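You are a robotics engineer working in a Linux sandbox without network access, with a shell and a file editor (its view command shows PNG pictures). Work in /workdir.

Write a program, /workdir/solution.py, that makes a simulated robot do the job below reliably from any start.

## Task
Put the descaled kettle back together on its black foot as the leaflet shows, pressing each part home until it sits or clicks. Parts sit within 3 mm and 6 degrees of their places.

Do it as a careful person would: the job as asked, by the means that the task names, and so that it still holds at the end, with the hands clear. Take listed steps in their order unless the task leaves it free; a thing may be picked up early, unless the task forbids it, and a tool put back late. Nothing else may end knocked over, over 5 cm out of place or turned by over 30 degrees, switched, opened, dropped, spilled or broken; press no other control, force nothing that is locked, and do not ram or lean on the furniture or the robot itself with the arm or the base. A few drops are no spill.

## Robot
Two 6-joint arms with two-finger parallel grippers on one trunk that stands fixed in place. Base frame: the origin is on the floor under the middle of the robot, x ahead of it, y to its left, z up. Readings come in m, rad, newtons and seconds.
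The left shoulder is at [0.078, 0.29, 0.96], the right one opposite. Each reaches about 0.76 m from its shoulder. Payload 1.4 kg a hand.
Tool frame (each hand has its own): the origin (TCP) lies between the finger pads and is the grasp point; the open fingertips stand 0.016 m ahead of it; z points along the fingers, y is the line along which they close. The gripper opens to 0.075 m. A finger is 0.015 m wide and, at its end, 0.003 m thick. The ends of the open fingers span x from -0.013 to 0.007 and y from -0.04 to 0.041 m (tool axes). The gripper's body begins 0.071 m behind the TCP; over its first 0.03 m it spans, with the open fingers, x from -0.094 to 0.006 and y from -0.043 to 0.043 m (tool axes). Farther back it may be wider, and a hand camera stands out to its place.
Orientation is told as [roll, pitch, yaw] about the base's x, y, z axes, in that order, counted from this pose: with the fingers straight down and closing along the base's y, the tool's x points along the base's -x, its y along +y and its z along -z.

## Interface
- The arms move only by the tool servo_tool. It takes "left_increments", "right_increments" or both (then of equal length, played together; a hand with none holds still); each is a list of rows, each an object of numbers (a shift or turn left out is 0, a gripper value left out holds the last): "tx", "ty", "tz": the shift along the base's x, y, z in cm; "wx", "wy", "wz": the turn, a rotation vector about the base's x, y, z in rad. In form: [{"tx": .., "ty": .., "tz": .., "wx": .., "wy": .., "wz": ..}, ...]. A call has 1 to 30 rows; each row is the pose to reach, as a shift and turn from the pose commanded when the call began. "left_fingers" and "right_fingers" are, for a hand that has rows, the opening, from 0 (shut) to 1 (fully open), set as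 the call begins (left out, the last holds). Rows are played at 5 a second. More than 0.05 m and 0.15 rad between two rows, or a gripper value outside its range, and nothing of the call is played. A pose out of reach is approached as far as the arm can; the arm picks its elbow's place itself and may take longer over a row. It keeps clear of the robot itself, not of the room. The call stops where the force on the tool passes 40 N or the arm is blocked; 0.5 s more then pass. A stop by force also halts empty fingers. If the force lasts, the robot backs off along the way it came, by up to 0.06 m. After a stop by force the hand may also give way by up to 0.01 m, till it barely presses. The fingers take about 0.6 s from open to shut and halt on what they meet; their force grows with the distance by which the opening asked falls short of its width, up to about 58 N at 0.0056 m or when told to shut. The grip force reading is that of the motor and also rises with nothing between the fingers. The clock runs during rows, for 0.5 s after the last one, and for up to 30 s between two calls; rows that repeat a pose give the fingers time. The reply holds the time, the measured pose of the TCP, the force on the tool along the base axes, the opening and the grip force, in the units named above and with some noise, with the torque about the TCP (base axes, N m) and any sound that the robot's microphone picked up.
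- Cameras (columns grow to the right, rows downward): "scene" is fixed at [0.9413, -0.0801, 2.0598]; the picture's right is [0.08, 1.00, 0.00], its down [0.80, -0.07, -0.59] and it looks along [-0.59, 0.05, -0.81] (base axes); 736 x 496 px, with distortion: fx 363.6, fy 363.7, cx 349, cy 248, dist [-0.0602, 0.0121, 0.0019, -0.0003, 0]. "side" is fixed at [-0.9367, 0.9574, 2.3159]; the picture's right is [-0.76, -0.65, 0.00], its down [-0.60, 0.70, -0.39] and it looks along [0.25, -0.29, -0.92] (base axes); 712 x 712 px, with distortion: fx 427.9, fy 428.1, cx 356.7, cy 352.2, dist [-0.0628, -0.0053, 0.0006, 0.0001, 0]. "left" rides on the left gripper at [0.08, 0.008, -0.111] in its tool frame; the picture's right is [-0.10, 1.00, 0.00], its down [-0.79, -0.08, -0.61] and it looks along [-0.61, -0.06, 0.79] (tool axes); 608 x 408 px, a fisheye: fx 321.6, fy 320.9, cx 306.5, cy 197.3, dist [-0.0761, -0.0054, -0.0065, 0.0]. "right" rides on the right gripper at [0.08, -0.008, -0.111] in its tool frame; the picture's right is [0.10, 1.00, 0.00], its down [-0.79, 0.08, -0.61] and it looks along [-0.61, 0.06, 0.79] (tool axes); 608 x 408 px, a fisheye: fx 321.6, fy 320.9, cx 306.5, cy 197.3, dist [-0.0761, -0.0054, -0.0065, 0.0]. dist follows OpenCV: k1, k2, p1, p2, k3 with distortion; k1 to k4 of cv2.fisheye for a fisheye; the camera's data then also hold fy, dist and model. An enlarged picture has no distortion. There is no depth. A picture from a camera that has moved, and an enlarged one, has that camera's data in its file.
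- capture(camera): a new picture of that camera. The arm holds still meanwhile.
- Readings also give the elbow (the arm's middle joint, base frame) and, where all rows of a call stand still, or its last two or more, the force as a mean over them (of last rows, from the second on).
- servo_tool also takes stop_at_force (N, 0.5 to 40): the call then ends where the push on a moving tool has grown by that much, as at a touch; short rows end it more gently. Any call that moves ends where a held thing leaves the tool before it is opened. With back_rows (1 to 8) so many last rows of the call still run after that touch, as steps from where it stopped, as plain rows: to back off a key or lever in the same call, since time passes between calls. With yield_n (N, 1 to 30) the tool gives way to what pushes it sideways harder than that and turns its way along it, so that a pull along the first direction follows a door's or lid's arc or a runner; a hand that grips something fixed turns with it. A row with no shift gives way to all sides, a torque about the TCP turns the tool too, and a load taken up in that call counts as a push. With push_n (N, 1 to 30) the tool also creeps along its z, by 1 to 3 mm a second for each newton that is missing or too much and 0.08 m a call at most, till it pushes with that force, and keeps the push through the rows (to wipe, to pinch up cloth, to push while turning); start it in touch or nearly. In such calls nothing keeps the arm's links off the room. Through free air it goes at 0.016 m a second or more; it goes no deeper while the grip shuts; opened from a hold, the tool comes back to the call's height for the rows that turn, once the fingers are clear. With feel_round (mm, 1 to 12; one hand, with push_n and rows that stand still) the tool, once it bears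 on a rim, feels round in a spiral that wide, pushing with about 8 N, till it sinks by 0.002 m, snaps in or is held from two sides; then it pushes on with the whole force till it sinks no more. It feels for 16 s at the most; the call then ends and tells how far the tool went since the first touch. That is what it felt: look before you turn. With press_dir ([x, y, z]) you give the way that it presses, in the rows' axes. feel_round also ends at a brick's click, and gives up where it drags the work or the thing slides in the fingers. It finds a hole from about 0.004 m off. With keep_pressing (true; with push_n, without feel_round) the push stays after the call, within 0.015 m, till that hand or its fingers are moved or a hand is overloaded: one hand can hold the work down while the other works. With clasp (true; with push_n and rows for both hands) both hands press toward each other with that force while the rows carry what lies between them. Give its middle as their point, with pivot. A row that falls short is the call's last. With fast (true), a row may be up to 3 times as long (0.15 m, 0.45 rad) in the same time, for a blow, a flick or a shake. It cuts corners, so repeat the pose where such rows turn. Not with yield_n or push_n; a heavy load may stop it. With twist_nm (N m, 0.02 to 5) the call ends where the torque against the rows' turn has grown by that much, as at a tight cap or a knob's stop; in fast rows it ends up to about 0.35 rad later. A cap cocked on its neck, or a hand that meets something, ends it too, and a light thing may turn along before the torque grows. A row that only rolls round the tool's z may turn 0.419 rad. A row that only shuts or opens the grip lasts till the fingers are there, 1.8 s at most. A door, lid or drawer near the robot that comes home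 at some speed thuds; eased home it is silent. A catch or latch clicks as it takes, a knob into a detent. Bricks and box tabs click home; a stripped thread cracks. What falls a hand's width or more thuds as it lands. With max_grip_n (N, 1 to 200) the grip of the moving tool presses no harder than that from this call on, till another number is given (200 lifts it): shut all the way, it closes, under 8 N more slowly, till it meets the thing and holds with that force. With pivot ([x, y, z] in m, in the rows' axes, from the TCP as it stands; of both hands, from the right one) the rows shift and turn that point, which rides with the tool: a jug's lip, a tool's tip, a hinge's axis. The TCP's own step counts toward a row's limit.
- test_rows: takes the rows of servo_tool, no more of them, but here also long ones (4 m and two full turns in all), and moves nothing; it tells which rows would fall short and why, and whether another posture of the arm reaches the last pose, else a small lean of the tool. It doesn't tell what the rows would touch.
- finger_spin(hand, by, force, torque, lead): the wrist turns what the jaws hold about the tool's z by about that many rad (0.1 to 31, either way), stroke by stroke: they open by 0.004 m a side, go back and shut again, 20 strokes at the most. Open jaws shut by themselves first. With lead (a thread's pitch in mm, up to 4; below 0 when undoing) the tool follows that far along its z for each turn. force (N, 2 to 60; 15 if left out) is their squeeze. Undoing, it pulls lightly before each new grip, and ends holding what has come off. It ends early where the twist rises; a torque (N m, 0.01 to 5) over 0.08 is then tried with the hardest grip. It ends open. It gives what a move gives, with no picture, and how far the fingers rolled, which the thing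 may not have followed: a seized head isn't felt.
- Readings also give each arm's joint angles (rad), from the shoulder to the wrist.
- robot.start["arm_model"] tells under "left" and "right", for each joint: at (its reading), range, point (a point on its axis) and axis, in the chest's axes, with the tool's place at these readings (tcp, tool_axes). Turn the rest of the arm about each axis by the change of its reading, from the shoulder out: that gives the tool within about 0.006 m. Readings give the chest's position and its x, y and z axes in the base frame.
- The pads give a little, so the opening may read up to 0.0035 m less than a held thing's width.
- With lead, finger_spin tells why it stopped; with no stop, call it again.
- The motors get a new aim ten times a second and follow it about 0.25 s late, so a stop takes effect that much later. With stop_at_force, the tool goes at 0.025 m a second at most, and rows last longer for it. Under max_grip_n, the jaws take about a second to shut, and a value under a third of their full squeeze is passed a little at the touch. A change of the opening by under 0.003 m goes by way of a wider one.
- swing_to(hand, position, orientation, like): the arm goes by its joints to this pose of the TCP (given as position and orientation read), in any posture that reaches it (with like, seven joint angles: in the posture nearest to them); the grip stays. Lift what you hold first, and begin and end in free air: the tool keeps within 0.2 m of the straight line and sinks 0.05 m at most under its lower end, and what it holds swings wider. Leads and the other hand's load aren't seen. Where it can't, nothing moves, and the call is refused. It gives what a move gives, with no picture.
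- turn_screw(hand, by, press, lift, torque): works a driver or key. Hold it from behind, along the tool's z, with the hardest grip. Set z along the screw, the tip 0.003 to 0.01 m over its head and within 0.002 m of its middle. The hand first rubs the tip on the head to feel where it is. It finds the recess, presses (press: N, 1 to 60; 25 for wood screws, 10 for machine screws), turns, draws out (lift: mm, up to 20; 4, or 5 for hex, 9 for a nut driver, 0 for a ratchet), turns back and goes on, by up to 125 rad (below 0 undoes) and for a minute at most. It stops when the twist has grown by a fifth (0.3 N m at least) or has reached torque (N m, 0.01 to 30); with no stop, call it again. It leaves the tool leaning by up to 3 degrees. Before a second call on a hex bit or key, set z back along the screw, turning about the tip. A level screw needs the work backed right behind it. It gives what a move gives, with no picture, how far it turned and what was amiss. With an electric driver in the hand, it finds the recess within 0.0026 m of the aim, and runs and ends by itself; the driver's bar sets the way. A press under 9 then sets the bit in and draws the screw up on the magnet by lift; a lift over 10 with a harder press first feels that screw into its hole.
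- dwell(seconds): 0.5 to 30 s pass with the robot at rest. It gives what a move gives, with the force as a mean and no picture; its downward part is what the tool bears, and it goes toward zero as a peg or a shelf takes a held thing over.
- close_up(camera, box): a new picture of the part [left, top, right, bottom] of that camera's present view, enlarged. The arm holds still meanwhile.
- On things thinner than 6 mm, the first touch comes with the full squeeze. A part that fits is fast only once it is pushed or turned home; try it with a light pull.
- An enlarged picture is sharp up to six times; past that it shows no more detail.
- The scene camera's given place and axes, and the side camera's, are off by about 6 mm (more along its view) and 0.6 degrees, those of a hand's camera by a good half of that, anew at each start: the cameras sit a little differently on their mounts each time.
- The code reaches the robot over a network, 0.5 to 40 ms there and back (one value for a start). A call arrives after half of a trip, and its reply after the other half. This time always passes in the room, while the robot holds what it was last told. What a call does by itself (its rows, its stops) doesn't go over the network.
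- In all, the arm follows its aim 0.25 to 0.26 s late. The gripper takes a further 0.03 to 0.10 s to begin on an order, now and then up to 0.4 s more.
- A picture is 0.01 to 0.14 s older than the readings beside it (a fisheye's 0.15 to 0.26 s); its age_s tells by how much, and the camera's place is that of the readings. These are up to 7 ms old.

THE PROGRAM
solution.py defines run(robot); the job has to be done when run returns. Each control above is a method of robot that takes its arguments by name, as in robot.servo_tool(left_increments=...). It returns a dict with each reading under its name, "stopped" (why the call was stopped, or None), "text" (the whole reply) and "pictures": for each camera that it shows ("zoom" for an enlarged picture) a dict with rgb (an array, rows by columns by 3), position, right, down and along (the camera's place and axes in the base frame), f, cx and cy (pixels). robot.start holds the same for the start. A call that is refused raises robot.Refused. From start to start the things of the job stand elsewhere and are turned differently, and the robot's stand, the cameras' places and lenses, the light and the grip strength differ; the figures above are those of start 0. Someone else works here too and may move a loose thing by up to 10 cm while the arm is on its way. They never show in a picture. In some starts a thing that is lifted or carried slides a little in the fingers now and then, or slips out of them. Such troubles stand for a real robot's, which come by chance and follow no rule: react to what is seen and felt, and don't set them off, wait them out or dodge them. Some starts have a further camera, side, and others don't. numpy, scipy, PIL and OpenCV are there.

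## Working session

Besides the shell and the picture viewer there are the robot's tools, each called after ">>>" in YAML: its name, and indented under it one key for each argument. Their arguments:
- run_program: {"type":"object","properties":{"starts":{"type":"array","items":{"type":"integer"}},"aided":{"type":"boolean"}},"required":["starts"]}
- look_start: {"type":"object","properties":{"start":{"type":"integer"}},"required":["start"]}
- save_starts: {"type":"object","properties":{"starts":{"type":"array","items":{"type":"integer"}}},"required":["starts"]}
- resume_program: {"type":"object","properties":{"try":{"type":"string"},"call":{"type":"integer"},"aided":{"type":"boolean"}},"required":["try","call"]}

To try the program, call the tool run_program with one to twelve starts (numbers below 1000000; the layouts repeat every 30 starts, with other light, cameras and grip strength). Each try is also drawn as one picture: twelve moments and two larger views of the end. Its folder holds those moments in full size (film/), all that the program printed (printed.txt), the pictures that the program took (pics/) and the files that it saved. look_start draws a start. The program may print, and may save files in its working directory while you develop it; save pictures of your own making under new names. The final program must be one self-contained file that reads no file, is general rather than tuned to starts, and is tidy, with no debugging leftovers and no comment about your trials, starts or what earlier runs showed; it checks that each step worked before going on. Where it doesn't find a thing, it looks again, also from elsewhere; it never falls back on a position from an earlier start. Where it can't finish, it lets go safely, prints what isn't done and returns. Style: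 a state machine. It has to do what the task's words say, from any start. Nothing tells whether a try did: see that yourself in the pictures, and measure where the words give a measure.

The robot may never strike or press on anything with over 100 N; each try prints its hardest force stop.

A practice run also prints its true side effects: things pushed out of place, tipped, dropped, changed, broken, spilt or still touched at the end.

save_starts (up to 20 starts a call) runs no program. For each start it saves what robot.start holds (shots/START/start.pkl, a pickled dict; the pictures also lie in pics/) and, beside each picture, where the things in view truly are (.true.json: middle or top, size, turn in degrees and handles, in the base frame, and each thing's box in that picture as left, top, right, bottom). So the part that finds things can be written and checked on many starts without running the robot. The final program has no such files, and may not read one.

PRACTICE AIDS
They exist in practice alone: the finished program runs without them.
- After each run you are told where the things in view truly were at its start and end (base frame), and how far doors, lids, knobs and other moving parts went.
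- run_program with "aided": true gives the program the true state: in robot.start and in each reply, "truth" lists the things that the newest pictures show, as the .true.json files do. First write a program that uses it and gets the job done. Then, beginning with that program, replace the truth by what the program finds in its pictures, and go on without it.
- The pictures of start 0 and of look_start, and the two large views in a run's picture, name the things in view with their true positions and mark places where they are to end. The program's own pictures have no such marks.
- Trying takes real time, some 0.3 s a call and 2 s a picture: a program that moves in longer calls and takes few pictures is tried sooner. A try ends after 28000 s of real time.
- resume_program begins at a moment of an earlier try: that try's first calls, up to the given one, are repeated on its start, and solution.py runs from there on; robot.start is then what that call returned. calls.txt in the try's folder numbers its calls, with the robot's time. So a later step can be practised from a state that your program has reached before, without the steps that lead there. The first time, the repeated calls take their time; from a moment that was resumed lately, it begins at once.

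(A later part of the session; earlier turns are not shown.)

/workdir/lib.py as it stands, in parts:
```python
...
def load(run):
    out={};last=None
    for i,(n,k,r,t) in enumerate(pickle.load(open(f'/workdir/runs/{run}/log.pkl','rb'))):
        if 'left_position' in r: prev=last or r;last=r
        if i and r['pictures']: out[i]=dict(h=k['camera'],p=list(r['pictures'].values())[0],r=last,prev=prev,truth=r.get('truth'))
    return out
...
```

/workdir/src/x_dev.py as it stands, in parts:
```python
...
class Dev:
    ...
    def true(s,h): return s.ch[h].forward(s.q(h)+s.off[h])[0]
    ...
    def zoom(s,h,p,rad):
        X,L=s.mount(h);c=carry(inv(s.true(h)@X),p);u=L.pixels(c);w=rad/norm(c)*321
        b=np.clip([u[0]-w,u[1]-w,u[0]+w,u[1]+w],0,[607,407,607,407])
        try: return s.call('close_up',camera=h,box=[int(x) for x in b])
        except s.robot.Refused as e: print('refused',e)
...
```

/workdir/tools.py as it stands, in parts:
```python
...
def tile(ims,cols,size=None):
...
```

```bash
cd /workdir && cat src/d_parts.py src/e_fit.py src/x_dev.py
```

```text
# ------------------------------------------------------------------- parts

# Ranges of log brightness, log(red / green) and log(green / blue), relative to the table top.
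PAINTS = {
    "black": ((-9, -0.7), (-0.3, 0.35), (-0.4, 0.4)),
    "hole": ((-9, 9), (-9, 9), (-9, 9)),
    "any": ((-9, 9), (-9, 9), (-9, 9)),
    "slate": ((-1.8, -0.1), (-0.15, 0.15), (-0.3, 0.15)),
    "grey": ((-1.3, 0.2), (-0.1, 0.15), (-0.2, 0.2)),
    "steel": ((-1.5, 9), (-0.1, 0.3), (-0.25, 0.5)),
    "cream": ((-0.4, 9), (0.0, 0.2), (-0.15, 0.3)),
    "wood": ((-1.5, 0.4), (0.22, 0.6), (0.25, 0.9)),
    "yellow": ((-9, 9), (0.1, 0.6), (0.8, 9)),
    "orange": ((-9, 9), (0.55, 1.3), (0.8, 9)),
    "copper": ((-9, 9), (0.3, 1.0), (0.3, 1.4)),
    "red": ((-9, 9), (0.7, 9), (-0.3, 0.6)),
    "blue": ((-9, 9), (-9, -0.15), (-9, -0.15)),
}
PAINT_NAMES = list(PAINTS)
PAINT_RANGES = np.array(list(PAINTS.values()), np.float32)


def tones(colours):
    logs = np.log(colours + np.float32(0.04))
    return np.log(colours.mean(-1) + np.float32(0.02)), logs[..., 0] - logs[..., 1], logs[..., 1] - logs[..., 2]


def likeness(colours, paint):
    """From 0 to 1, how well colours (relative to the table top) go with a paint."""
    excess = 0
    for k, (tone, soft) in enumerate(zip(tones(colours), (0.25, 0.08, 0.12))):
        low, high = PAINT_RANGES[paint, k, 0], PAINT_RANGES[paint, k, 1]
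        excess = excess + (np.maximum(np.maximum(low - tone, tone - high), 0) / soft) ** 2
    return np.exp(-0.5 * np.minimum(excess, 60))


# ------------------------------------------------------------ pose fitting

def doubt(mm, degrees):
    """Covariance of a pose from its standard deviations (one number or one for each axis)."""
    return np.diag(np.r_[np.ones(3) * mm * MM, np.ones(3) * degrees * DEG] ** 2)


def into(T, covariance):
    """A pose covariance given in a parent's axes, in the axes of the pose T."""
    R = np.kron(np.eye(2), T[:3, :3])
    return R.T @ covariance @ R


def offset(A, B):
    """Shift and turn from A to B as one vector, in the axes of A."""
    D = inv(A) @ B
    return np.r_[D[:3, 3], cv2.Rodrigues(D[:3, :3])[0].ravel()]


def nudged(T, step):
    return T @ pose(rot(step[3:]), step[:3])


class Frame:
    """An uncertain pose, fixed to a parent frame or to the base."""

    def __init__(self, local, parent=None, covariance=None, shape=None):
        self.local, self.parent, self.covariance, self.shape = local, parent, covariance, shape

    @property
    def T(self):
        return self.local if self.parent is None else self.parent.T @ self.local

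    @property
    def middle(self):
        return carry(self.T, self.shape.middle)

    def line(self):
        return [self] + (self.parent.line() if self.parent else [])

    def hang(self, parent, T=None):
        T = self.T if T is None else T
        self.parent, self.local = parent, T if parent is None else inv(parent.T) @ T


class Picture:
    def __init__(self, data, frame, white):
        self.lens, self.frame, self.white = Lens(data), frame, np.asarray(white, np.float32)
        self.levels = [np.ascontiguousarray(data["rgb"], np.uint8)]
        for _ in range(4):
            self.levels.append(cv2.pyrDown(self.levels[-1]))

    @property
    def eye(self):
        return self.frame.T[:3, 3]

    def pixels(self, points):
        return self.lens.pixels(carry(inv(self.frame.T), points))

    def rays(self, pixels):
        return self.lens.rays(pixels) @ self.frame.T[:3, :3].T

    def holds(self, pixels, border=3):
        inside = ((pixels > border) & (pixels < self.lens.size - 1 - border)).all(-1)
        if self.lens.model == "fisheye":
            inside &= np.linalg.norm(pixels - self.lens.centre, axis=-1) < 0.49 * self.lens.size[0]
        return inside

    def scale(self, point):
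        """Pixels to the metre at a point."""
        return self.lens.focal[0] / norm(point - self.eye)

    def sample(self, pixels, level=0):
        grid = (pixels.reshape(len(pixels), -1, 2) / 2 ** level).astype(np.float32)
        values = cv2.remap(self.levels[level].astype(np.float32), grid, None, cv2.INTER_LINEAR, borderMode=cv2.BORDER_REPLICATE)
        return values.reshape(pixels.shape[:-1] + (3,))

    def open_to(self, points, screens):
        """Which points lie in the picture with none of the screening bodies in front of them."""
        free = self.holds(self.pixels(points))
        for body in screens:
            if not free.any():
                break
            back = inv(body.T)
            eye, own = carry(back, self.eye), carry(back, points[free])
            towards = body.shape.middle - eye
            if norm(towards) ** 2 - np.maximum(unit(own - eye) @ towards, 0).max() ** 2 < body.shape.radius ** 2:
                free[free] = ~body.shape.hides(eye, own, slack=0.8 * MM)
        return free


class Match:
    """The picture's edges that lie near a body's visible edges."""

    CHOICES = 3

    def __init__(self, picture, body, screens, reach, spacing=5):
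        self.picture, self.body = picture, body
        shape, T = body.shape, body.T
        self.scale = picture.scale(body.middle)
        self.reach = max(3.0, reach * self.scale)
        level = int(np.clip(math.ceil(math.log2(self.reach / 9)), 0, 4))
        stride = 2 ** level
        spacing = max(spacing * math.sqrt(stride) / self.scale, shape.radius / 40)
        index, points, outward, outline = shape.edges_from(carry(inv(T), picture.eye), spacing)
        points, outward = carry(T, points), outward @ T[:3, :3].T
        keep = picture.open_to(points, [s for s in screens if s is not body])
        border = keep & (outline | (shape.kind[index] == Shape.MARK))
        if border.any():
            pixels = picture.pixels(points)
            crowded = math.hypot(max(1.2 * self.reach, 4), spacing * self.scale / 2)
            keep &= border | (cKDTree(pixels[border]).query(pixels)[0] > crowded)
        self.index, points, outward, self.outline = index[keep], points[keep], outward[keep], outline[keep]
        self.count = len(self.index)
        if not self.count:
            return
        self.origin = picture.pixels(points)
        along = (picture.pixels(points + shape.tangent[self.index] @ T[:3, :3].T * 1e-5) - self.origin) / 1e-5
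        self.share = np.minimum(np.linalg.norm(along, axis=1) * np.maximum(shape.length[self.index], spacing), 12)
        along = unit(along)
        self.normal = along[:, ::-1] * [1, -1]
        self.normal *= np.sign(((picture.pixels(points + outward * 1e-5) - self.origin) * self.normal).sum(1, keepdims=True))
        half = math.ceil(self.reach / stride) + 3
        steps = np.arange(-half, half + 1) * stride
        grid = (self.origin[:, None, None] + steps[:, None, None] * self.normal[:, None, None]
                + np.array([-1.5, 0, 1.5])[:, None] * stride * along[:, None, None])
        self._choose(picture.sample(grid, level).mean(2), steps, stride)

    def _choose(self, profile, steps, stride):
        shape = self.body.shape
        change = profile[:, 2:] - profile[:, :-2]
        change = np.sqrt((change ** 2).mean(2) + 2 * change.var(2))
        before, peak, after = change[:, 1:-3], change[:, 2:-2], change[:, 3:-1]
        floor = 2.0 + 0.06 * profile[:, 3:-3].mean(2)
        quality = np.where((peak >= before) & (peak > after), peak ** 2 / (peak ** 2 + floor ** 2), 0)
        like = likeness(profile / self.picture.white, shape.paint[self.index, None])
        inner, outer = np.maximum(like[:, :-6], like[:, 1:-5]), like[:, 6:]
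        border = (self.outline | (shape.kind[self.index] == Shape.MARK))[:, None]
        quality *= np.where(border, (0.1 + 0.9 * inner) * (1 - 0.4 * outer), 0.1 + 0.5 * np.minimum(inner, np.maximum(outer, like[:, 5:-1])))
        brighter = (profile[:, 5:-1] - profile[:, 1:-5]).sum(2) > 0
        quality *= np.where((shape.paint[self.index, None] == PAINT_NAMES.index("hole")) & ~brighter, 0.2, 1)
        strength = quality * np.sqrt(peak / (peak + 6 * floor))
        best = np.argsort(-strength, axis=1)[:, :self.CHOICES]
        exact = steps[3:-3] + stride * 0.5 * (before - after) / np.minimum(before - 2 * peak + after, -1e-6)
        self.found, self.quality, self.strength = (np.take_along_axis(a, best, 1) for a in (exact, quality, strength))

    @property
    def grain(self):
        """How closely, in pixels, model and picture can be expected to agree."""
        return math.hypot(0.5, 0.15 * MM * self.scale)

    def misses(self):
        T = self.body.T
        points = carry(T, self.body.shape.contour(carry(inv(T), self.picture.eye), self.index)[0])
        probes = points[:, None] + np.vstack([np.zeros(3), np.eye(3) * 1e-6])
        across = ((self.picture.pixels(probes) - self.origin[:, None]) * self.normal[:, None]).sum(2)
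        return points, (across[:, 1:] - across[:, :1]) / 1e-6, across[:, :1] - self.found

    def pulls(self, slack):
        """Points, gradients, residuals and weights, with the choices weighed at a share of the reach."""
        points, gradient, misses = self.misses()
        width = max(1.3 * self.grain, slack * self.reach)
        belief = self.strength * np.exp(-0.5 * np.minimum((misses / width) ** 2, 60))
        total = belief.sum(1)
        weight = total / (total + 0.25) * self.share / 25 / max(self.grain, 0.3 * width) ** 2
        return points, gradient, (belief * misses).sum(1) / (total + 1e-30), weight

    def support(self):
        """Length of the visible edges, in pixels, and how much of it the picture bears out."""
        if not self.count:
            return 0.0, 0.0
        agree = (self.quality * np.exp(-0.5 * np.minimum((self.misses()[2] / (1.6 * self.grain)) ** 2, 60))).max(1)
        border = self.outline | (self.body.shape.kind[self.index] == Shape.MARK)
        weight = self.share * np.where(border, 1, 0.4)
        return float(weight.sum()), float(weight @ np.minimum(agree / np.where(border, 0.7, 0.45), 1))


def levers(frame, points, gradient):
    """How the residuals change with a small shift and turn of a frame that carries the points."""
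    T = frame.T
    return np.hstack([gradient @ T[:3, :3], np.cross(points - T[:3, 3], gradient) @ T[:3, :3]])


def fit(pictures, bodies, screens, free, reaches, priors=None, spacing=5):
    """Move the free frames until the bodies' edges agree with the pictures.

    The reaches (mm) tell, round by round, how far from each edge to look. Returns the last
    round's matches and the covariance of the free frames.
    """
    priors = priors or [frame.local for frame in free]
    slots = {id(frame): slice(6 * i, 6 * i + 6) for i, frame in enumerate(free)}
    certainty = linalg.block_diag(*[np.linalg.inv(frame.covariance) for frame in free])
    matches, information = [], certainty
    for reach in reaches:
        matches = [Match(picture, body, screens, reach * MM, spacing) for picture in pictures for body in bodies]
        matches = [match for match in matches if match.count]
        for slack in (0.6, 0.4, 0.25, 0.15):
            information = certainty.copy()
            pull = certainty @ np.concatenate([offset(prior, frame.local) for prior, frame in zip(priors, free)])
            for match in matches:
                points, gradient, residual, weight = match.pulls(slack)
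                J = np.zeros((match.count, 6 * len(free)))
                for sign, line in ((1, match.body.line()), (-1, match.picture.frame.line())):
                    for frame in line:
                        if id(frame) in slots:
                            J[:, slots[id(frame)]] += sign * levers(frame, points, gradient)
                information += (J.T * weight) @ J
                pull += J.T @ (weight * residual)
            step = -np.linalg.solve(information, pull)
            for frame in free:
                frame.local = nudged(frame.local, step[slots[id(frame)]])
    return matches, np.linalg.inv(information)


def score(matches, body=None):
    """The share of a body's visible edges that the pictures bear out."""
    sums = np.sum([(1e-9, 0)] + [m.support() for m in matches if body is None or m.body is body], axis=0)
    return sums[1] / sums[0]


class EdgeMap:
    """How strongly a picture shows edges of each direction, for sliding outlines across it."""

    BINS = 8

    def __init__(self, picture, level):
        self.picture, self.stride = picture, 2 ** level
        image = picture.levels[level].astype(np.float32)
        grey = image.mean(2, keepdims=True)
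        image = grey + 1.7 * (image - grey)
        dx, dy = (cv2.Sobel(image, cv2.CV_32F, *order) / 4 for order in ((1, 0), (0, 1)))
        xx, yy, xy = (dx * dx).mean(2), (dy * dy).mean(2), (dx * dy).mean(2)
        strength = (xx + yy) / (xx + yy + (3 + 0.1 * grey[..., 0]) ** 2)
        angle = np.arctan2(2 * xy, xx - yy)
        self.maps = np.stack([cv2.GaussianBlur(strength * (np.maximum(np.cos(angle - 2 * math.pi * b / self.BINS), 0) ** 2 - 0.15),
                                               (0, 0), 0.7) for b in range(self.BINS)]).astype(np.float32)
        self.maps[:, [0, -1]] = self.maps[:, :, [0, -1]] = 0

    def slide(self, points, tangents, weights, reach):
        """The shift in pixels, within the reach, at which edge points agree best, and how well."""
        pixels = self.picture.pixels(points)
        along = self.picture.pixels(points + tangents * 1e-5) - pixels
        weights = weights * np.linalg.norm(along, axis=1)
        bins = np.round(np.arctan2(along[:, 0], -along[:, 1]) / math.pi * self.BINS).astype(int) % self.BINS
        steps = np.arange(-math.ceil(reach / self.stride), math.ceil(reach / self.stride) + 1)
        _, height, width = self.maps.shape
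        columns, rows = (np.clip(np.round(pixels[:, k, None] / self.stride).astype(int) + steps, 0, size - 1)
                         for k, size in enumerate((width, height)))
        cells = ((bins[:, None] * height + rows) * width)[:, :, None] + columns[:, None]
        total = np.tensordot((weights / (weights.sum() + 1e-15)).astype(np.float32), self.maps.ravel().take(cells), 1)
        row, column = np.unravel_index(total.argmax(), total.shape)
        return np.array([steps[column], steps[row]]) * self.stride, float(total[row, column])


def outline_of(picture, bodies, screens, spacing):
    """Visible edge points of some bodies, about so many pixels apart, with tangents and weights."""
    rows = []
    for body in bodies:
        T, shape = body.T, body.shape
        index, points, _, outline = shape.edges_from(carry(inv(T), picture.eye), spacing / picture.scale(body.middle))
        points = carry(T, points)
        weights = np.where(outline | (shape.kind[index] == Shape.MARK), 1, 0.3)
        row = np.column_stack([points, shape.tangent[index] @ T[:3, :3].T, weights])
        rows.append(row[picture.open_to(points, [s for s in screens if s is not body])])
    rows = np.vstack(rows)
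    return rows[:, :3], rows[:, 3:6], rows[:, 6]

import os, time, pickle
class Dev:
    def __init__(s, robot):
        s.robot=robot; s.r=robot.start; s.log=[]; s.t0=time.time()
        am=pickle.load(open('/workdir/shots/0/start.pkl','rb'))['arm_model'] if 'arm_model' not in robot.start else robot.start['arm_model']
        s.ch={h:Chain(am[h],np.array([0,0,0.96])) for h in ('left','right')}
        s.cmd={h:s.read(h) for h in s.ch}
        s.log.append(('start',{},robot.start,0))
    def read(s,h):
        return pose(Rotation.from_euler('xyz',s.r[h+'_orientation']).as_matrix()@FINGERS_DOWN,s.r[h+'_position'])
    def q(s,h): return np.array(s.r[h+'_joint angles'])[Chain.MOVING]
    def call(s,name,**k):
        t=time.time()
        r=getattr(s.robot,name)(**k)
        if 'left_position' in r: s.r=r
        s.log.append((name,k,r,time.time()-t))
        return r
    def rows(s,h,Ts):
        out=[]
        for T in Ts:
            a,b=gap(s.cmd[h],T)
            out.append(dict(zip(('tx','ty','tz','wx','wy','wz'),map(float,np.r_[a*100,b]))))
        return out
    def go(s,h,T,fingers=None,step=0.04,hold=0,**k):
        a,b=gap(s.cmd[h],T)
        n=max(1,math.ceil(max(norm(a)/step,norm(b)/0.14)))
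        Ts=[blend(s.cmd[h],T,(i+1)/n) for i in range(n)]+[T]*hold
        if fingers is not None:k[h+'_fingers']=fingers
        for i in range(0,len(Ts),30):
            r=s.call('servo_tool',**{h+'_increments':s.rows(h,Ts[i:i+30])},**k)
            s.cmd[h]=Ts[i:i+30][-1]
            if r['stopped'] or 'out of reach' in r['text']: print('!!',r['stopped'],[l for l in r['text'].split('\n') if 'reach' in l])
        return r
    def fine(s,h,T,n=3,**k):
        s.go(h,T,**k)
        for i in range(n):
            a,b=gap(s.read(h),T)
            s.go(h,turned(shifted(s.cmd[h],a),b))
    def save(s):
        pickle.dump(s.log,open('log.pkl','wb'))
        print('real',time.time()-s.t0,s.t0,{n:(len([1 for l in s.log if l[0]==n]),round(np.mean([l[3] for l in s.log if l[0]==n]),2)) for n in set(l[0] for l in s.log)})
    off={'left':np.array([1.3,0.44,0,-1.3,-0.37,-1.35])*DEG,'right':np.array([-2.29,.3,1.38,2.09,-.43,1.57])*DEG}
    def true(s,h): return s.ch[h].forward(s.q(h)+s.off[h])[0]
    def raw(s,h,T): return s.ch[h].forward(s.ch[h].solve(T)[0]-s.off[h])[0]
    def mount(s,h):
        st=pickle.load(open('/workdir/shots/0/start.pkl','rb'))
        R=pose(Rotation.from_euler('xyz',st[h+'_orientation']).as_matrix()@FINGERS_DOWN,st[h+'_position'])
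        return inv(R)@given_pose(st['pictures'][h]),Lens(st['pictures'][h])
    def zoom(s,h,p,rad):
        X,L=s.mount(h);c=carry(inv(s.true(h)@X),p);u=L.pixels(c);w=rad/norm(c)*321
        b=np.clip([u[0]-w,u[1]-w,u[0]+w,u[1]+w],0,[607,407,607,407])
        try: return s.call('close_up',camera=h,box=[int(x) for x in b])
        except s.robot.Refused as e: print('refused',e)
    def view(s,h,p,az,el,dist,zmin=0.8):
        X,L=s.mount(h);best=None
        for daz,dele,dd,up,roll in itertools.product((0,-15,15,-30,30,-50,50),(0,-10,10,-20),(0,.03,.06,.1),(-22,-10,0),(0,-20,20)):
            a,e=(az+daz)*DEG,(el+dele)*DEG
            z=np.array([math.cos(a)*math.cos(e),math.sin(a)*math.cos(e),-math.sin(e)]);x=unit(np.cross(EZ,z))
            T=pose(np.array([x,np.cross(z,x),z]).T@rot(EZ*roll*DEG)@rot(EX*up*DEG),p-z*(dist+dd))@inv(X)
            c=abs(daz)+abs(dele)*1.5+dd*400+abs(roll)*.3+abs(up+10)*.1
            if T[2,3]<zmin or (best and c>best[0]) or s.ch[h].solve(T)[1]<0.1: continue
            best=(c,T)
        if not best: print('no view',p);return False
        s.hop(h,best[1]);return True
    def hop(s,h,T,z=0.92):
        T=s.raw(h,T);A=s.cmd[h].copy();B=T.copy();A[2,3]=max(A[2,3],z);B[2,3]=max(B[2,3],z)
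        c=s.ch[h];qs=[np.clip(c.solve(x)[0],c.limits[:,0]+.05,c.limits[:,1]-.05) for x in (s.cmd[h],A,B,T)]
        Ts=[]
        for a,b in zip(qs,qs[1:]):
            g=gap(c.forward(a)[0],c.forward(b)[0]);n=math.ceil(max(norm(g[0])/.035,norm(g[1])/.11,np.abs(a-b).max()/.12)-1e-3)
            Ts+=[c.forward(a+(b-a)*(i+1)/n)[0] for i in range(n)]
        Ts+=[Ts[-1]]
        for i in range(0,len(Ts),30):
            r=s.call('servo_tool',**{h+'_increments':s.rows(h,Ts[i:i+30])});s.cmd[h]=Ts[i:i+30][-1]
            if r['stopped'] or 'out of reach' in r['text']: print('!!',r['stopped'],[l for l in r['text'].split('\n') if 'reach' in l])
```

```bash
cd /workdir && cat pmodels.py lib.py tools.py; cat dims.json
```

```text
# parametric models for measuring; V holds current values
import json,os
V=json.load(open('/workdir/dims.json')) if os.path.exists('/workdir/dims.json') else {}
class NS: pass
def P(part,**k):
    d=V.setdefault(part,{});o=NS()
    for a in list(d):
        if a not in k: del d[a]
    for a,b in k.items(): setattr(o,a,d.setdefault(a,b))
    return o
def m_foot():
    p=P('foot',R=57.5,zs=33,r1=55,zt=41,r2=52.3,zl=32,r3=49,zf=4,py=30,pr=2.6,pz=16,pb=1.0,tx=100,ty=15,tz=35,tr=5,c0=61,c1=88,ci=9,co=14,cz=50,cb=45,cj=12,b1=1.0)
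    s=Shape(2).lathe('black',[(0,0),(p.R,0),(p.R,p.zs),(p.r1,p.zs),(p.r1,p.zt-2),(p.r1-p.b1,p.zt),(p.r2+.5,p.zt),(p.r2,p.zl),(p.r3,p.zl),(p.r3,p.zf)])
    s.mark('any',spokes(np.arange(72)*math.pi/36)*(p.r3-.1)+EZ*p.zf,EZ)
    s.lathe('any',[(p.r3,p.zf),(0,p.zf)])
    for g in (-1,1):
        s.lathe('any',[(p.pr,p.zf),(p.pr,p.pz-2),(p.pr-p.pb,p.pz),(0,p.pz)],(0,g*p.py))
        s.hull('black',[(x,g*y,z) for x in (p.c0,p.c1) for y,z in ((p.ci,p.tz),(p.co,p.tz),(p.co,p.cz),(p.cj,p.cz),(p.ci,p.cb))])
    return s.box('black',(52,p.tx),(-p.ty,p.ty),(0,p.tz),p.tr).finish()
def m_block():
    p=P('block',x=15,y=39,z=14,sy=30,sr=3.3,by=12,br=7,s0=10,s1=13,sl=18)
    s=Shape(1.2).box('grey',(-p.x,p.x),(-p.y,p.y),(0,p.z))
    for g in (-1,1):
        s.bore(p.sr,(0,g*p.sy,p.z)).bore(p.br,(0,g*p.by,p.z)).patch('yellow',(g*p.s0,g*p.s1),(-p.sl,p.sl),p.z+.3)
    return s.finish()
def m_thermostat():
    p=P('thermostat',R=9.5,h=18,z=8,r=6.3,b=1,c=1)
    return Shape(.8).rod('yellow',p.R,p.z,p.h,bevels=(0,p.b)).lathe('steel',[(0,0),(p.r-p.c,0),(p.r,p.c),(p.r,p.z)]).finish()
def m_plate():
    p=P('plate',R=51.5,t=2,r=8,h=26,b=1,tR=28,tr=3.5,tz=5)
    a=np.arange(13)*math.pi/6
    return Shape(2).rod('steel',p.R,0,p.t).lathe('steel',[(p.r,p.t),(p.r,p.h-p.b),(p.r-p.b,p.h),(0,p.h)]).lathe('copper',np.c_[p.tR+p.tr*np.cos(a),p.tz+p.tr*np.sin(a)],smooth=True).finish()
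def m_seal():
    p=P('seal',R=51.5,r=46,h=18,b=2,bz=2)
    return Shape(2).lathe('red',[(p.r,0),(p.R,0),(p.R,p.h-p.bz),(p.R-p.b,p.h),(p.r,p.h),(p.r,0)]).finish()
def m_jug():
    p=P('jug',R=57.5,r=55.5,h=125,sp=5.5,sw=0.35,lx=100,ly=8,l0=4,l1=16,lh=90,lr=4.5,ux=78,uy=9,u0=96,u1=110,uh=69,ur=4.2,rr=2,
        gy=-70,gR=10,gr=7.2,g0=4,g1=36,px=42,py=0,pR=8.5,pr=6,p0=44,p1=72,f0=-45,f1=-34,s0=-42,s1=-37,fy=24,fi=12,fs=18,fz=112,fb=76,ft=80)
    s=Shape(2).lathe('steel',[(p.r,0),(p.R,0),(p.R,p.h),(p.r,p.h),(p.r,0)])
    s.step=1.2
    s.box('black',(56,p.lx),(-p.ly,p.ly),(p.l0,p.l1),p.rr).bore(p.lr,(p.lh,0,p.l1))
    s.box('black',(56,p.ux),(-p.uy,p.uy),(p.u0,p.u1),p.rr).bore(p.ur,(p.uh,0,p.u1))
    s.rod('black',p.gR,p.g0,p.g1,(0,p.gy)).bore(p.gr,(0,p.gy,p.g1))
    s.rod('black',p.pR,p.p0,p.p1,(p.px,p.py)).bore(p.pr,(p.px,p.py,p.p1))
    s.box('black',(p.f0,p.f1),(-p.fi,p.fi),(p.fb,p.ft))
    for g in (-1,1):
        s.box('black',(p.f0,p.f1),(g*p.fi,g*p.fy),(p.fb,p.fz)).patch('hole',(p.s0,p.s1),(g*p.fi,g*p.fs),p.fz)
    def warp(q):
        r=np.hypot(q[:,0],q[:,1]);a=np.arctan2(q[:,1],-q[:,0])
        k=1+(np.abs(r-.0565)<.002)*p.sp/57*np.exp(-(a/p.sw)**2)*np.clip((q[:,2]-.095)/.03,0,1)**2
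        return q*np.c_[k,k,np.ones_like(k)]
    return s.finish(warp)
def m_pipe():
    p=P('pipe',r=5.5,h=70,b=1,c=1,hr=3.5)
    return Shape(1).rod('cream',p.r,0,p.h,bevels=(p.c,p.b)).bore(p.hr,(0,0,p.h)).finish()
def m_gauge():
    p=P('gauge',r=6.5,h=96,b=1,c=1)
    return Shape(1).rod('blue',p.r,0,p.h,bevels=(p.c,p.b)).finish()
def m_filter():
    p=P('filter',t=1.5,y=17,h=50,my=13,m0=4,m1=34,tx=18.5,ty=2,t0=38,t1=50)
    s=Shape(1).box('cream',(-p.t,p.t),(-p.y,p.y),(0,p.h)).box('cream',(p.t,p.tx),(-p.ty,p.ty),(p.t0,p.t1))
    for g in (-1,1): s.mark('grey',[(g*p.t,y,z) for y,z in ((-p.my,p.m0),(p.my,p.m0),(p.my,p.m1),(-p.my,p.m1))],g*EX)
    return s.finish()
def m_handle():
    p=P('handle',x0=-10,x1=11,y=12,z0=12,r=5,h0=-31,h1=15,hy=14,hz=103,top=119,hr=4,pr=4,ux=-21,uz=93,c=1,sx0=-12,sx1=-2,sy=5)
    s=Shape(1.2).box('black',(p.x0,p.x1),(-p.y,p.y),(p.z0,p.hz+3),p.r).box('black',(p.h0,p.h1),(-p.hy,p.hy),(p.hz,p.top),p.hr)
    s.lathe('black',[(0,0),(p.pr-p.c,0),(p.pr,p.c),(p.pr,p.z0)]).lathe('black',[(0,p.uz),(p.pr-p.c,p.uz),(p.pr,p.uz+p.c),(p.pr,p.hz)],(p.ux,0))
    return s.patch('hole',(p.sx0,p.sx1),(-p.sy,p.sy),p.top).finish()
def m_switch():
    p=P('switch',x=21,y=12,z=8,h=21,r=3,lx=-13,lr=3.5,cx=8,cw=4.5,cy=4.5,p0=-5,p1=5,py=5)
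    return Shape(.8).box('slate',(-p.x,p.x),(-p.y,p.y),(p.z,p.h),p.r).bore(p.lr,(p.lx,0,p.h)).patch('hole',(p.cx-p.cw,p.cx+p.cw),(-p.cy,p.cy),p.h).box('slate',(p.p0,p.p1),(-p.py,p.py),(0,p.z)).finish()
def m_cap():
    p=P('cap',x=11,y=9.5,z=7,h=16.6,r=2,px=4,py=4)
    return Shape(.7).box('red',(-p.x,p.x),(-p.y,p.y),(p.z,p.h),p.r).box('red',(-p.px,p.px),(-p.py,p.py),(0,p.z)).finish()
def m_lens():
    p=P('lens',R=6,z=7,h=18.5,b=2,bz=2.5,r=3,c=.7)
    return Shape(.6).lathe('orange',[(0,0),(p.r-p.c,0),(p.r,p.c),(p.r,p.z),(p.R,p.z),(p.R,p.h-p.bz),(p.R-p.b,p.h),(0,p.h)]).finish()
def m_lid():
    p=P('lid',R=59.5,r0=54.5,z0=8,z1=11,r2=56,z2=13,r3=50,zf=3,br=10,bz=16,pr=6.5,h=30,c=1.2)
    return Shape(2).lathe('black',[(0,0),(p.r0,0),(p.r0,p.z0),(p.R,p.z0),(p.R,p.z1),(p.r2,p.z2),(p.r3,p.z2),(p.r3,p.zf),(p.br,p.zf),(p.br,p.bz),(p.pr,p.bz),(p.pr,p.h-p.c),(p.pr-p.c,p.h),(0,p.h)]).finish()
def m_knob():
    p=P('knob',R=15.7,h=21,b=1)
    return Shape(1).rod('black',p.R,0,p.h,bevels=(0,p.b)).finish()
NAMES={'kettle foot':'foot','control block':'block','heating plate':'plate','seal ring':'seal','limescale filter':'filter','steam pipe':'pipe','water gauge':'gauge','thermostat':'thermostat','steel jug':'jug','kettle handle':'handle','switch block':'switch','pilot lens':'lens','rocker cap':'cap','dished lid':'lid','lid knob':'knob'}
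def build(n): return globals()['m_'+n]()
def m_grip(w=75):
    p=P('grip',f0=6.3,b0=-4.5,i0=0,t0=1.9,z1=-5,f1=6.3,b1=-21,i1=.6,t1=6.0,z2=-51,f2=6.3,b2=-58,i2=2.2,t2=27,mr=28.5,r=.6)
    s=Shape(1.2)
    for g in (-1,1):
        ring=lambda z,f,b,i,t:[(x,g*(w/2+y),z) for x in (f-p.r,b+p.r) for y in (i+p.r,t-p.r)]
        s.hull('black',ring(16-p.r,p.f0,p.b0,p.i0,p.t0)+ring(p.z1,p.f1,p.b1,p.i1,p.t1),p.r)
        s.hull('black',ring(p.z2,p.f2,p.b2,p.i2,p.t2)+ring(p.z1,p.f1,p.b1,p.i1,p.t1),p.r)
        s.box('black',(-90,p.f2),(g*(w/2+p.i2),g*(w/2+p.t2)),(-68,p.z2-2))
    s.box('black',(-88,-1),(-43,43),(-86,-68)).rod('black',p.mr,-190,-86,(-44,0))
    s.keep_edges(lambda q,t:(q[:,2]>15)|((np.abs(t[:,2])>.3)&(((q[:,2]>p.z2)&(q[:,0]>-45))|((q[:,2]<-115)&(q[:,2]>-140)))))
    return s.finish()
import sys,pickle,time,glob,json
for f in ('src/a_base','src/b_camera','src/c_shape','src/d_parts','src/e_fit','pmodels'): exec(compile(open(f'/workdir/{f}.py').read(),f,'exec'))
from tools import tile,gam,truth
np.set_printoptions(precision=2,suppress=True,linewidth=200)
am=pickle.load(open('/workdir/shots/0/start.pkl','rb'))['arm_model'];ch={h:Chain(am[h],np.array([0,0,.96])) for h in am}
def draw(pic,bodies,screens=(),g=0.6,crop=True,size=480,flip=True):
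    P_,_,w=outline_of(pic,bodies,screens,3);u=pic.pixels(P_)
    im=gam(pic.levels[0][:,:,::-1],g)
    lo,hi=(np.maximum(u.min(0)-20,0).astype(int),np.minimum(u.max(0)+20,pic.lens.size).astype(int)) if crop and len(u) else (np.zeros(2,int),pic.lens.size)
    im=im[lo[1]:hi[1],lo[0]:hi[0]];k=size/max(im.shape[:2]);im=cv2.resize(im,None,fx=k,fy=k,interpolation=cv2.INTER_CUBIC)
    for (x,y),ww in zip((u-lo+.5)*k-.5,w):
        x,y=int(round(x)),int(round(y))
        if 0<=y<im.shape[0] and 0<=x<im.shape[1]: im[y,x]=(0,255,0) if ww==1 else (255,255,0)
    return im[::-1,::-1] if flip else im
def aim(pic,bodies,reach,level,frame=None,rolls=(0,)):
    frame=frame or pic.frame;em=EdgeMap(pic,level);best=None;T0=frame.local
    for ro in rolls:
        frame.local=turned(T0,T0[:3,2]*ro*DEG)
        o=outline_of(pic,bodies,bodies,2**level*2)
        if len(o[0])<5: continue
        sh,sc=em.slide(*o,reach)
        c=pic.pixels(o[0]).mean(0)
        if not best or sc>best[0]: best=(sc,turned(frame.local,swing(pic.rays(c+sh),pic.rays(c)),pic.eye))
    frame.local=best[1] if best else T0
    return best and best[0]
def tpose(t,shape):
    R=rot(EZ*t['yaw']*DEG);return pose(R,np.array(t['centre'])-R@shape.middle)
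def load(run):
    out={};last=None
    for i,(n,k,r,t) in enumerate(pickle.load(open(f'/workdir/runs/{run}/log.pkl','rb'))):
        if 'left_position' in r: prev=last or r;last=r
        if i and r['pictures']: out[i]=dict(h=k['camera'],p=list(r['pictures'].values())[0],r=last,prev=prev,truth=r.get('truth'))
    return out
def Q(r,h): return np.array(r[h+'_joint angles'])[Chain.MOVING]
_L={}
def getv(key):
    if key[0] not in _L: _L[key[0]]=load(key[0])
    return _L[key[0]][key[1]]
def dimfit(n,fixed=(),reaches=(4,3,2,1.5,1,1),set_={},sig=1.5,skip=(),extra=None,size=400,only=None,white=(150,155,125),variant=lambda k:(),same=lambda k:k):
    W=pickle.load(open('/workdir/views.pkl','rb'))
    build(n);V[n].update(set_);mk=globals()['m_'+n]
    keys=[k for k in W[n] if k not in skip and k[1] not in skip]
    F={}
    for k in keys: F.setdefault(same(k),Frame(inv(W[n][k])))
    Fl=list(F.values())
    pics=[Picture(getv(k)['p'],F[same(k)],white) for k in keys]
    B={a:Frame(np.eye(4)) for a in set(map(variant,keys))};names=[k for k in V[n] if k not in fixed and (only is None or k in only)];x0=np.array([V[n][k] for k in names]);K=len(names)
    scr=[extra(k,p) if extra else [] for k,p in zip(keys,pics)]
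    for reach in reaches:
        for a,b in B.items():
          s0=b.shape=mk(*a);ds=[]
          for k in names:
            for e in (1e-4,-1e-4):
                V[n][k]+=e;s=mk(*a);V[n][k]-=e
                if len(s.core)==len(s0.core) and np.abs(s.core-s0.core).max()<1e-5: ds.append(((s.core-s0.core)/e,(s.rounding-s0.rounding)/e));break
            else: ds.append((0*s0.core,0*s0.rounding))
          b.dc=np.array([d[0] for d in ds]);b.dr=np.array([d[1] for d in ds])
        ms=[Match(p,B[variant(k)],sc,reach*MM,3) for k,p,sc in zip(keys,pics,scr)]
        for slack in (.6,.5,.4,.3,.2,.15):
            H=np.diag(np.r_[[1/sig**2]*K,np.tile([1e4]*3+[400]*3,len(Fl))]);g=np.zeros(len(H));g[:K]=(np.array([V[n][k] for k in names])-x0)/sig**2
            for m in ms:
                if not m.count: continue
                b=m.body;j=Fl.index(m.picture.frame)
                pts,gr,res,w=m.pulls(slack);out=b.shape.contour(m.picture.eye,m.index)[1]
                J=np.zeros((m.count,len(H)));J[:,:K]=((b.dc[:,m.index]+b.dr[:,m.index,None]*out)*gr).sum(2).T
                J[:,K+6*j:K+6*j+6]=-levers(m.picture.frame,pts,gr)
                H+=(J.T*w)@J;g+=J.T@(w*res)
            st=-np.linalg.solve(H,g)
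            for k,d in zip(names,st):V[n][k]+=float(d)
            for b in B.values(): b.shape.core=b.shape.core+np.tensordot(st[:K],b.dc,1);b.shape.rounding=b.shape.rounding+st[:K]@b.dr
            for j,f in enumerate(Fl):f.local=nudged(f.local,st[K+6*j:K+6*j+6])
    sd=np.sqrt(np.diag(np.linalg.inv(H)))
    print(n,' '.join('%s=%.2f%s'%(k,V[n][k],'?' if s>.5 else '') for k,s in zip(names,sd)),'|',' '.join('%d:%.2f'%(k[1],score([m])) for k,m in zip(keys,ms)))
    for a,b in B.items(): b.shape=mk(*a)
    for k,p in zip(keys,pics):W[n][k]=inv(p.frame.T)
    pickle.dump(W,open('/workdir/views.pkl','wb'));json.dump(V,open('/workdir/dims.json','w'))
    return [draw(p,[B[variant(k)]],sc,size=size) for k,p,sc in zip(keys,pics,scr)]
import json,glob,pickle,numpy as np,cv2
def truth(s):
    out={}
    best=[]
    for f in glob.glob(f'shots/{s}/pics/*.true.json'):
        for t in json.load(open(f))['things']:
            k=(t['name'],tuple(t['centre']))
            out[k]=t
    return list(out.values())
def tile(ims,cols,size=None):
    ims=[cv2.imread(i) if isinstance(i,str) else i for i in ims]
    if size is None: size=(ims[0].shape[1],ims[0].shape[0])
    o=[]
    for i in ims:
        s=min(size[0]/i.shape[1],size[1]/i.shape[0])
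        j=cv2.resize(i,None,fx=s,fy=s,interpolation=cv2.INTER_AREA if s<1 else cv2.INTER_CUBIC)[:size[1],:size[0]]
        k=np.zeros((size[1],size[0],3),np.uint8);k[:j.shape[0],:j.shape[1]]=j;o.append(k)
    while len(o)%cols:o.append(np.zeros_like(o[0]))
    return np.vstack([np.hstack(o[i:i+cols]) for i in range(0,len(o),cols)])
def gam(f,g=0.65):
    i=cv2.imread(f) if isinstance(f,str) else f
    return ((i/255.)**g*255).astype(np.uint8)
def zs(run,ns,cols,size=(500,500),g=0.65,flip=True,out='/tmp/a.png'):
    ims=[gam(glob.glob(f'runs/{run}/pics/{n:03d}_*.png')[0],g) for n in ns]
    if flip: ims=[i[::-1,::-1] for i in ims]
    cv2.imwrite(out,tile(ims,cols,size))
def zs(run,ns,cols,size=(500,500),g=0.65,flip=True,out='/tmp/a.png'):
    log=pickle.load(open(f'runs/{run}/log.pkl','rb'))
    ims=[gam(list(log[n][2]['pictures'].values())[0]['rgb'][:,:,::-1],g) for n in ns]
    if flip: ims=[i[::-1,::-1] for i in ims]
    cv2.imwrite(out,tile(ims,cols,size))
{"jug": {"R": 57.05910292263747, "r": 55.546822585661985, "h": 125, "sp": 3.9758411010446757, "sw": 0.4207076341207804, "lx": 100.11678344873357, "ly": 7.70585303853049, "l0": -0.25925476260538705, "l1": 14.958904932217505, "lh": 95.11151549983687, "lr": 4.30043719624363, "ux": 79.93899612770828, "uy": 9.88959748877278, "u0": 88.1166903889289, "u1": 103.08065710828632, "uh": 71.09817587725223, "ur": 4.288928374959331, "rr": 2.6319262061435675, "gy": -70.00381298586731, "gR": 9.922340595619323, "gr": 7.892921307224228, "g0": 13.581537378703587, "g1": 43.85036499930618, "px": 38.103636121240065, "py": 0, "pR": 8.945456222980496, "pr": 6.827825182290117, "p0": 39.63991680784442, "p1": 69.89012599475262, "f0": -49.33134882772104, "f1": -38.6288922645492, "s0": -46.749228305328266, "s1": -41.275685739753044, "fy": 26.01566977281807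, "fi": 13.233808638633581, "fs": 17.763345438717078, "fz": 97.87600521707537, "fb": 61.4612744382025, "ft": 68.08270497673283}, "foot": {"R": 57.5, "zs": 35.63881525019004, "r1": 54.65652378821319, "zt": 46.4563462788966, "r2": 52.8074664989289, "zl": 36.2213302213962, "r3": 48.241487890156016, "zf": 10.698327741996476, "py": 31.293014564599876, "pr": 2.7071560555079626, "pz": 24.474874359748732, "pb": 0.9873946328422132, "tx": 101.2926432247104, "ty": 15.83448415408915, "tz": 35.670260808698735, "tr": 12.347664321181501, "c0": 61.82000532235577, "c1": 87.79412223426833, "ci": 8.690794467271285, "co": 15.899322640168503, "cz": 50, "cb": 44.91484348266018, "cj": 11.488574706465004, "b1": 0.3}, "lid": {"R": 59.5, "r0": 53.40419990885875, "z0": 11.810826071298703, "z1": 12.01088732373872, "r2": 55.0919367344615, "z2": 11.930020888683277, "r3": 48.9947988005036, "zf": 3.9990109660212076, "br": 11.022408014717117, "bz": 15.977668204871392, "pr": 6.970377919628873, "h": 30, "c": 1.2}, "seal": {"R": 51.5, "r": 46.57208805041323, "h": 18, "b": 0.8413941311018049, "bz": 1.2952359763396426}, "plate": {"R": 51.5, "t": 2.95177834816543, "r": 8.93955351495846, "h": 26, "b": 1, "tR": 28.9862674719256, "tr": 3.4865411505140855, "tz": 6.451996782613523}, "block": {"x": 15.02587940545906, "y": 39, "z": 14.08756047989944, "sy": 31.045002049256645, "sr": 3.490906772275354, "by": 14.02865984354684, "br": 7.962865884757112, "s0": 11.255987061661974, "s1": 13.860532777847093, "sl": 20.11927803651109}, "switch": {"x": 21, "y": 11.919214100984009, "z": 8.968696284863858, "h": 21, "r": 2.540790107543659, "lx": -13.221792973128583, "lr": 3.4518829021533963, "cx": 9.119660727689942, "cw": 4.530249985900147, "cy": 4.509532507231076, "p0": -5.0, "p1": 5.0, "py": 5.0}, "grip": {"f0": 7, "b0": -5.2,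 "i0": -0.9354627770737444, "t0": 2.1993534216197435, "z1": -9.396960748383755, "f1": 7, "b1": -27.7, "i1": -0.11587097200987011, "t1": 6.1439087615251875, "z2": -48.618242015765375, "f2": 7, "b2": -62.824241843792436, "i2": 2.130281840506669, "t2": 22.176589110822707, "mr": 28.5, "r": 0.6}}
```

View /workdir/start0/pics/000_scene.png

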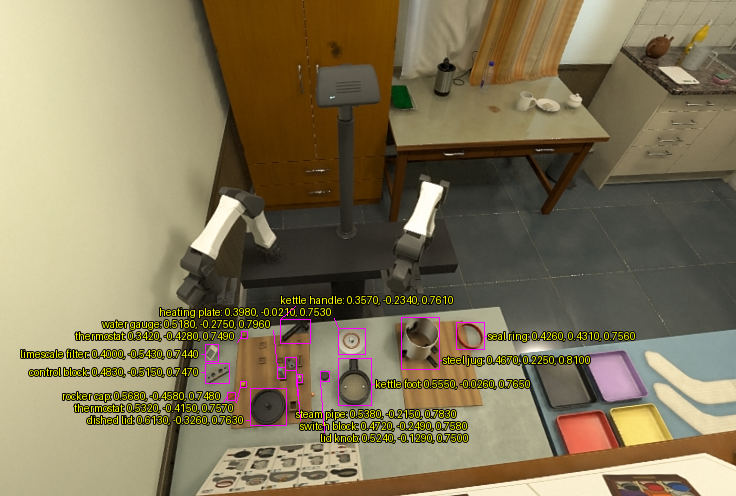

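```bash
cd /workdir && ls runs/005_start0 runs/005_start0/pics | head -30; ls shots/0 shots/0/pics; python3 -c "
import json
d=json.load(open('shots/0/pics/000_scene.true.json'));print(d.keys())
for t in d['things']: print(t)
"; cat camtruth.py fiterr.py; ls runs/002_start0/pics
```

```text
runs/005_start0:
calls.txt
film
film.png
log.pkl
pics
printed.txt
solution.py

runs/005_start0/pics:
000_left.json
000_left.png
000_right.json
000_right.png
000_scene.json
000_scene.png
000_side.json
000_side.png
002_zoom.json
002_zoom.png
005_zoom.json
005_zoom.png
007_zoom.json
007_zoom.png
010_zoom.json
010_zoom.png
012_zoom.json
012_zoom.png
015_zoom.json
015_zoom.png
shots/0:
pics
start.pkl

shots/0/pics:
000_left.json
000_left.png
000_left.true.json
000_right.json
000_right.png
000_right.true.json
000_scene.json
000_scene.png
000_scene.true.json
000_side.json
000_side.png
000_side.true.json
dict_keys(['time_s', 'things'])
{'name': 'kettle foot', 'centre': [0.555, -0.026, 0.765], 'size': [0.158, 0.115, 0.05], 'yaw': 176.0, 'tilt': 0, 'foot_top_z': [0.74, 0.79], 'box': [338, 358, 371, 405]}
{'name': 'control block', 'centre': [0.483, -0.515, 0.747], 'size': [0.03, 0.078, 0.014], 'yaw': -151.0, 'tilt': 0, 'foot_top_z': [0.74, 0.754], 'box': [205, 363, 229, 383]}
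{'name': 'heating plate', 'centre': [0.398, -0.021, 0.753], 'size': [0.103, 0.103, 0.026], 'yaw': -92.0, 'tilt': 0, 'foot_top_z': [0.74, 0.766], 'box': [338, 328, 365, 354]}
{'name': 'seal ring', 'centre': [0.426, 0.431, 0.756], 'size': [0.103, 0.103, 0.018], 'yaw': -108.0, 'tilt': 8, 'foot_top_z': [0.738, 0.773], 'box': [456, 322, 484, 349]}
{'name': 'limescale filter', 'centre': [0.4, -0.543, 0.744], 'size': [0.02, 0.034, 0.05], 'yaw': 139.0, 'tilt': 67, 'foot_top_z': [0.725, 0.763], 'box': [205, 344, 218, 361]}
{'name': 'steam pipe', 'centre': [0.538, -0.215, 0.783], 'size': [0.011, 0.011, 0.07], 'yaw': -90.0, 'tilt': 0, 'foot_top_z': [0.748, 0.818], 'box': [296, 374, 302, 382]}
{'name': 'water gauge', 'centre': [0.518, -0.275, 0.796], 'size': [0.013, 0.013, 0.096], 'yaw': -90.0, 'tilt': 0, 'foot_top_z': [0.748, 0.844], 'box': [277, 367, 285, 378]}
{'name': 'thermostat', 'centre': [0.342, -0.428, 0.749], 'size': [0.019, 0.019, 0.018], 'yaw': 129.0, 'tilt': 0, 'foot_top_z': [0.74, 0.758], 'box': [241, 331, 247, 338]}
{'name': 'thermostat', 'centre': [0.532, -0.415, 0.757], 'size': [0.019, 0.019, 0.018], 'yaw': 121.0, 'tilt': 0, 'foot_top_z': [0.748, 0.766], 'box': [240, 381, 246, 387]}
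{'name': 'steel jug', 'centre': [0.467, 0.225, 0.81], 'size': [0.163, 0.138, 0.125], 'yaw': 32.0, 'tilt': 0, 'foot_top_z': [0.748, 0.873], 'box': [401, 317, 439, 369]}
{'name': 'kettle handle', 'centre': [0.357, -0.234, 0.761], 'size': [0.046, 0.028, 0.119], 'yaw': -138.0, 'tilt': 95, 'foot_top_z': [0.739, 0.782], 'box': [280, 319, 310, 343]}
{'name': 'switch block', 'centre': [0.472, -0.249, 0.758], 'size': [0.042, 0.024, 0.021], 'yaw': -153.0, 'tilt': 0, 'foot_top_z': [0.748, 0.769], 'box': [285, 357, 296, 370]}
{'name': 'pilot lens', 'centre': [0.586, -0.173, 0.749], 'size': [0.012, 0.012, 0.019], 'yaw': 149.0, 'tilt': 0, 'foot_top_z': [0.74, 0.758]}
{'name': 'rocker cap', 'centre': [0.568, -0.458, 0.748], 'size': [0.022, 0.019, 0.017], 'yaw': -52.0, 'tilt': 0, 'foot_top_z': [0.74, 0.757], 'box': [227, 392, 235, 400]}
{'name': 'dished lid', 'centre': [0.613, -0.326, 0.763], 'size': [0.119, 0.119, 0.03], 'yaw': -177.0, 'tilt': 0, 'foot_top_z': [0.748, 0.778], 'box': [250, 388, 286, 425]}
{'name': 'lid knob', 'centre': [0.524, -0.129, 0.75], 'size': [0.032, 0.032, 0.021], 'yaw': -39.0, 'tilt': 0, 'foot_top_z': [0.74, 0.761], 'box': [320, 371, 329, 381]}
exec(open('/workdir/lib.py').read())
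own=build('grip');S={n:build(n) for n in NAMES.values()}
offs={0:([1.3,.44,0,-1.3,-.37,-1.35],[-2.29,.3,1.38,2.09,-.43,1.57]),4:([-1.36,.18,.81,-.14,-.43,-.94],[1.33,.32,.36,-2.88,2.2,2.57]),6:([-1.21,.76,1.42,1.23,-2.14,-3.85],[-.32,.64,1.4,.08,-.48,-.83])}
out={}
for s in (0,4,6):
    B=[Frame(tpose(t,S[NAMES[t['name']]]),None,doubt(.4,(.02,.02,.4)),S[NAMES[t['name']]]) for t in truth(s) if t['tilt']==0 and t['name'] in NAMES]
    pri=[b.local for b in B];vs=list(load(f'004_start{s}').values())
    for v in vs:
        h=v['h'];q=Q(v['r'],h);X=inv(ch[h].forward(q)[0])@given_pose(v['p'])
        v['pic']=pic=Picture(v['p'],Frame(ch[h].forward(q+np.array(offs[s][h=='right'])*DEG)[0]@X,None,doubt(10,3)),(150,155,125));v['X']=X
        v['own']=Frame(inv(X),pic.frame,shape=own)
        aim(pic,B,24,1,rolls=(-2,0,2))
    for it in range(3):
        for v in vs:
            pic=v['pic'];m,C=fit([pic],B,B+[v['own']],[pic.frame],[8,4,2] if it==0 else [2]);v['C']=C;v['sc']=score(m);v['m']=m
        for b,p0 in zip(B,pri):
            H=np.linalg.inv(b.covariance);g=H@offset(p0,b.local)
            for v in vs:
                for m in v['m']:
                    if m.body is b and v['sc']>.55:
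                        pts,gr,res,w=m.pulls(.15);J=levers(b,pts,gr);H=H+(J.T*w)@J;g=g+J.T@(w*res)
            b.local=nudged(b.local,-np.linalg.solve(H,g))
    print(s,np.percentile([v['sc'] for v in vs],[0,10,25,50,90]))
    out[s]=[dict(h=v['h'],q=Q(v['r'],v['h']),dq=Q(v['r'],v['h'])-Q(v['prev'],v['h']),T=v['pic'].frame.T,C=v['C'],X=v['X']) for v in vs if v['sc']>.55]
pickle.dump(out,open('camtruth.pkl','wb'))
exec(open('/workdir/lib.py').read())
from scipy.optimize import least_squares
def grav(c,q):
    T,P,A=c.forward(q)
    ms=[(1,1.3,(P[1]+P[2])/2),(2,1.0,(P[2]+P[3])/2),(3,0.45,(P[3]+P[4])/2),(4,0.4,P[5]),(5,0.65,carry(T,[-0.04,0,-0.09]))]
    return np.array([sum(A[j]@np.cross(p-P[j],-9.81*m*EZ) for l,m,p in ms if l>=j) for j in range(6)])
for s,VV in pickle.load(open('camtruth.pkl','rb')).items():
 for h in ('left','right'):
  W=[v for v in VV if v['h']==h];c=ch[h]
  for v in W: v['g']=grav(c,v['q']);v['L']=np.linalg.cholesky(np.linalg.inv(v['C']+doubt(.3,.05))).T
  feats={'none':lambda v:[],'g':lambda v:[v['g']],'dir+g':lambda v:[np.sign(v['dq']),v['g']],'dir+g+sg':lambda v:[np.sign(v['dq']),v['g'],np.tanh(v['g']/.1)],'dir+g+q':lambda v:[np.sign(v['dq']),v['g'],v['q']-[0,.5,1.2,1.1,1.57,0]]}
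  for nm,ff in feats.items():
    k=len(ff(W[0]));N=12+6*k
    for v in W:v['f']=np.array(ff(v)).reshape(k,6)
    def e(y): return np.array([offset(v['T'],c.forward(v['q']+(y[:6]+(y[12:].reshape(k,6)*v['f']).sum(0))*DEG)[0]@v['X']@pose(rot(y[9:12]*DEG),y[6:9]*MM)) for v in W])
    def f(y): return np.r_[np.concatenate([v['L']@r for v,r in zip(W,e(y))]),y*([.3]*6+[.3]*3+[3]*3+[1]*6*k)]
    r=least_squares(f,np.zeros(N),max_nfev=12,loss='soft_l1',f_scale=2)
    print(s,h,nm,len(W),'%.0f'%r.cost,np.median(np.abs(e(r.x)),0)*1.48/np.r_[[MM]*3,[DEG]*3],*([r.x[12:]] if nm=='dir+g' else []))
000_left.json
000_left.png
000_right.json
000_right.png
000_scene.json
000_scene.png
000_side.json
000_side.png
001_zoom.json
001_zoom.png
002_zoom.json
002_zoom.png
003_zoom.json
003_zoom.png
004_zoom.json
004_zoom.png
005_zoom.json
005_zoom.png
```

```bash
cd /workdir && cat runs/002_start0/calls.txt | head; python3 -c "
from tools import *
import glob
fs=sorted(glob.glob('runs/002_start0/pics/*zoom.png'))
print([cv2.imread(f).shape for f in fs])
cv2.imwrite('/tmp/a.png',tile(fs,3,(600,420)))
"
```

```text
1 0.1 s close_up
2 0.1 s close_up
3 0.1 s close_up
4 0.2 s close_up
5 0.2 s close_up
6 1.7 s servo_tool
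[(712, 712, 3), (499, 736, 3), (499, 736, 3), (499, 736, 3), (608, 608, 3)]
```

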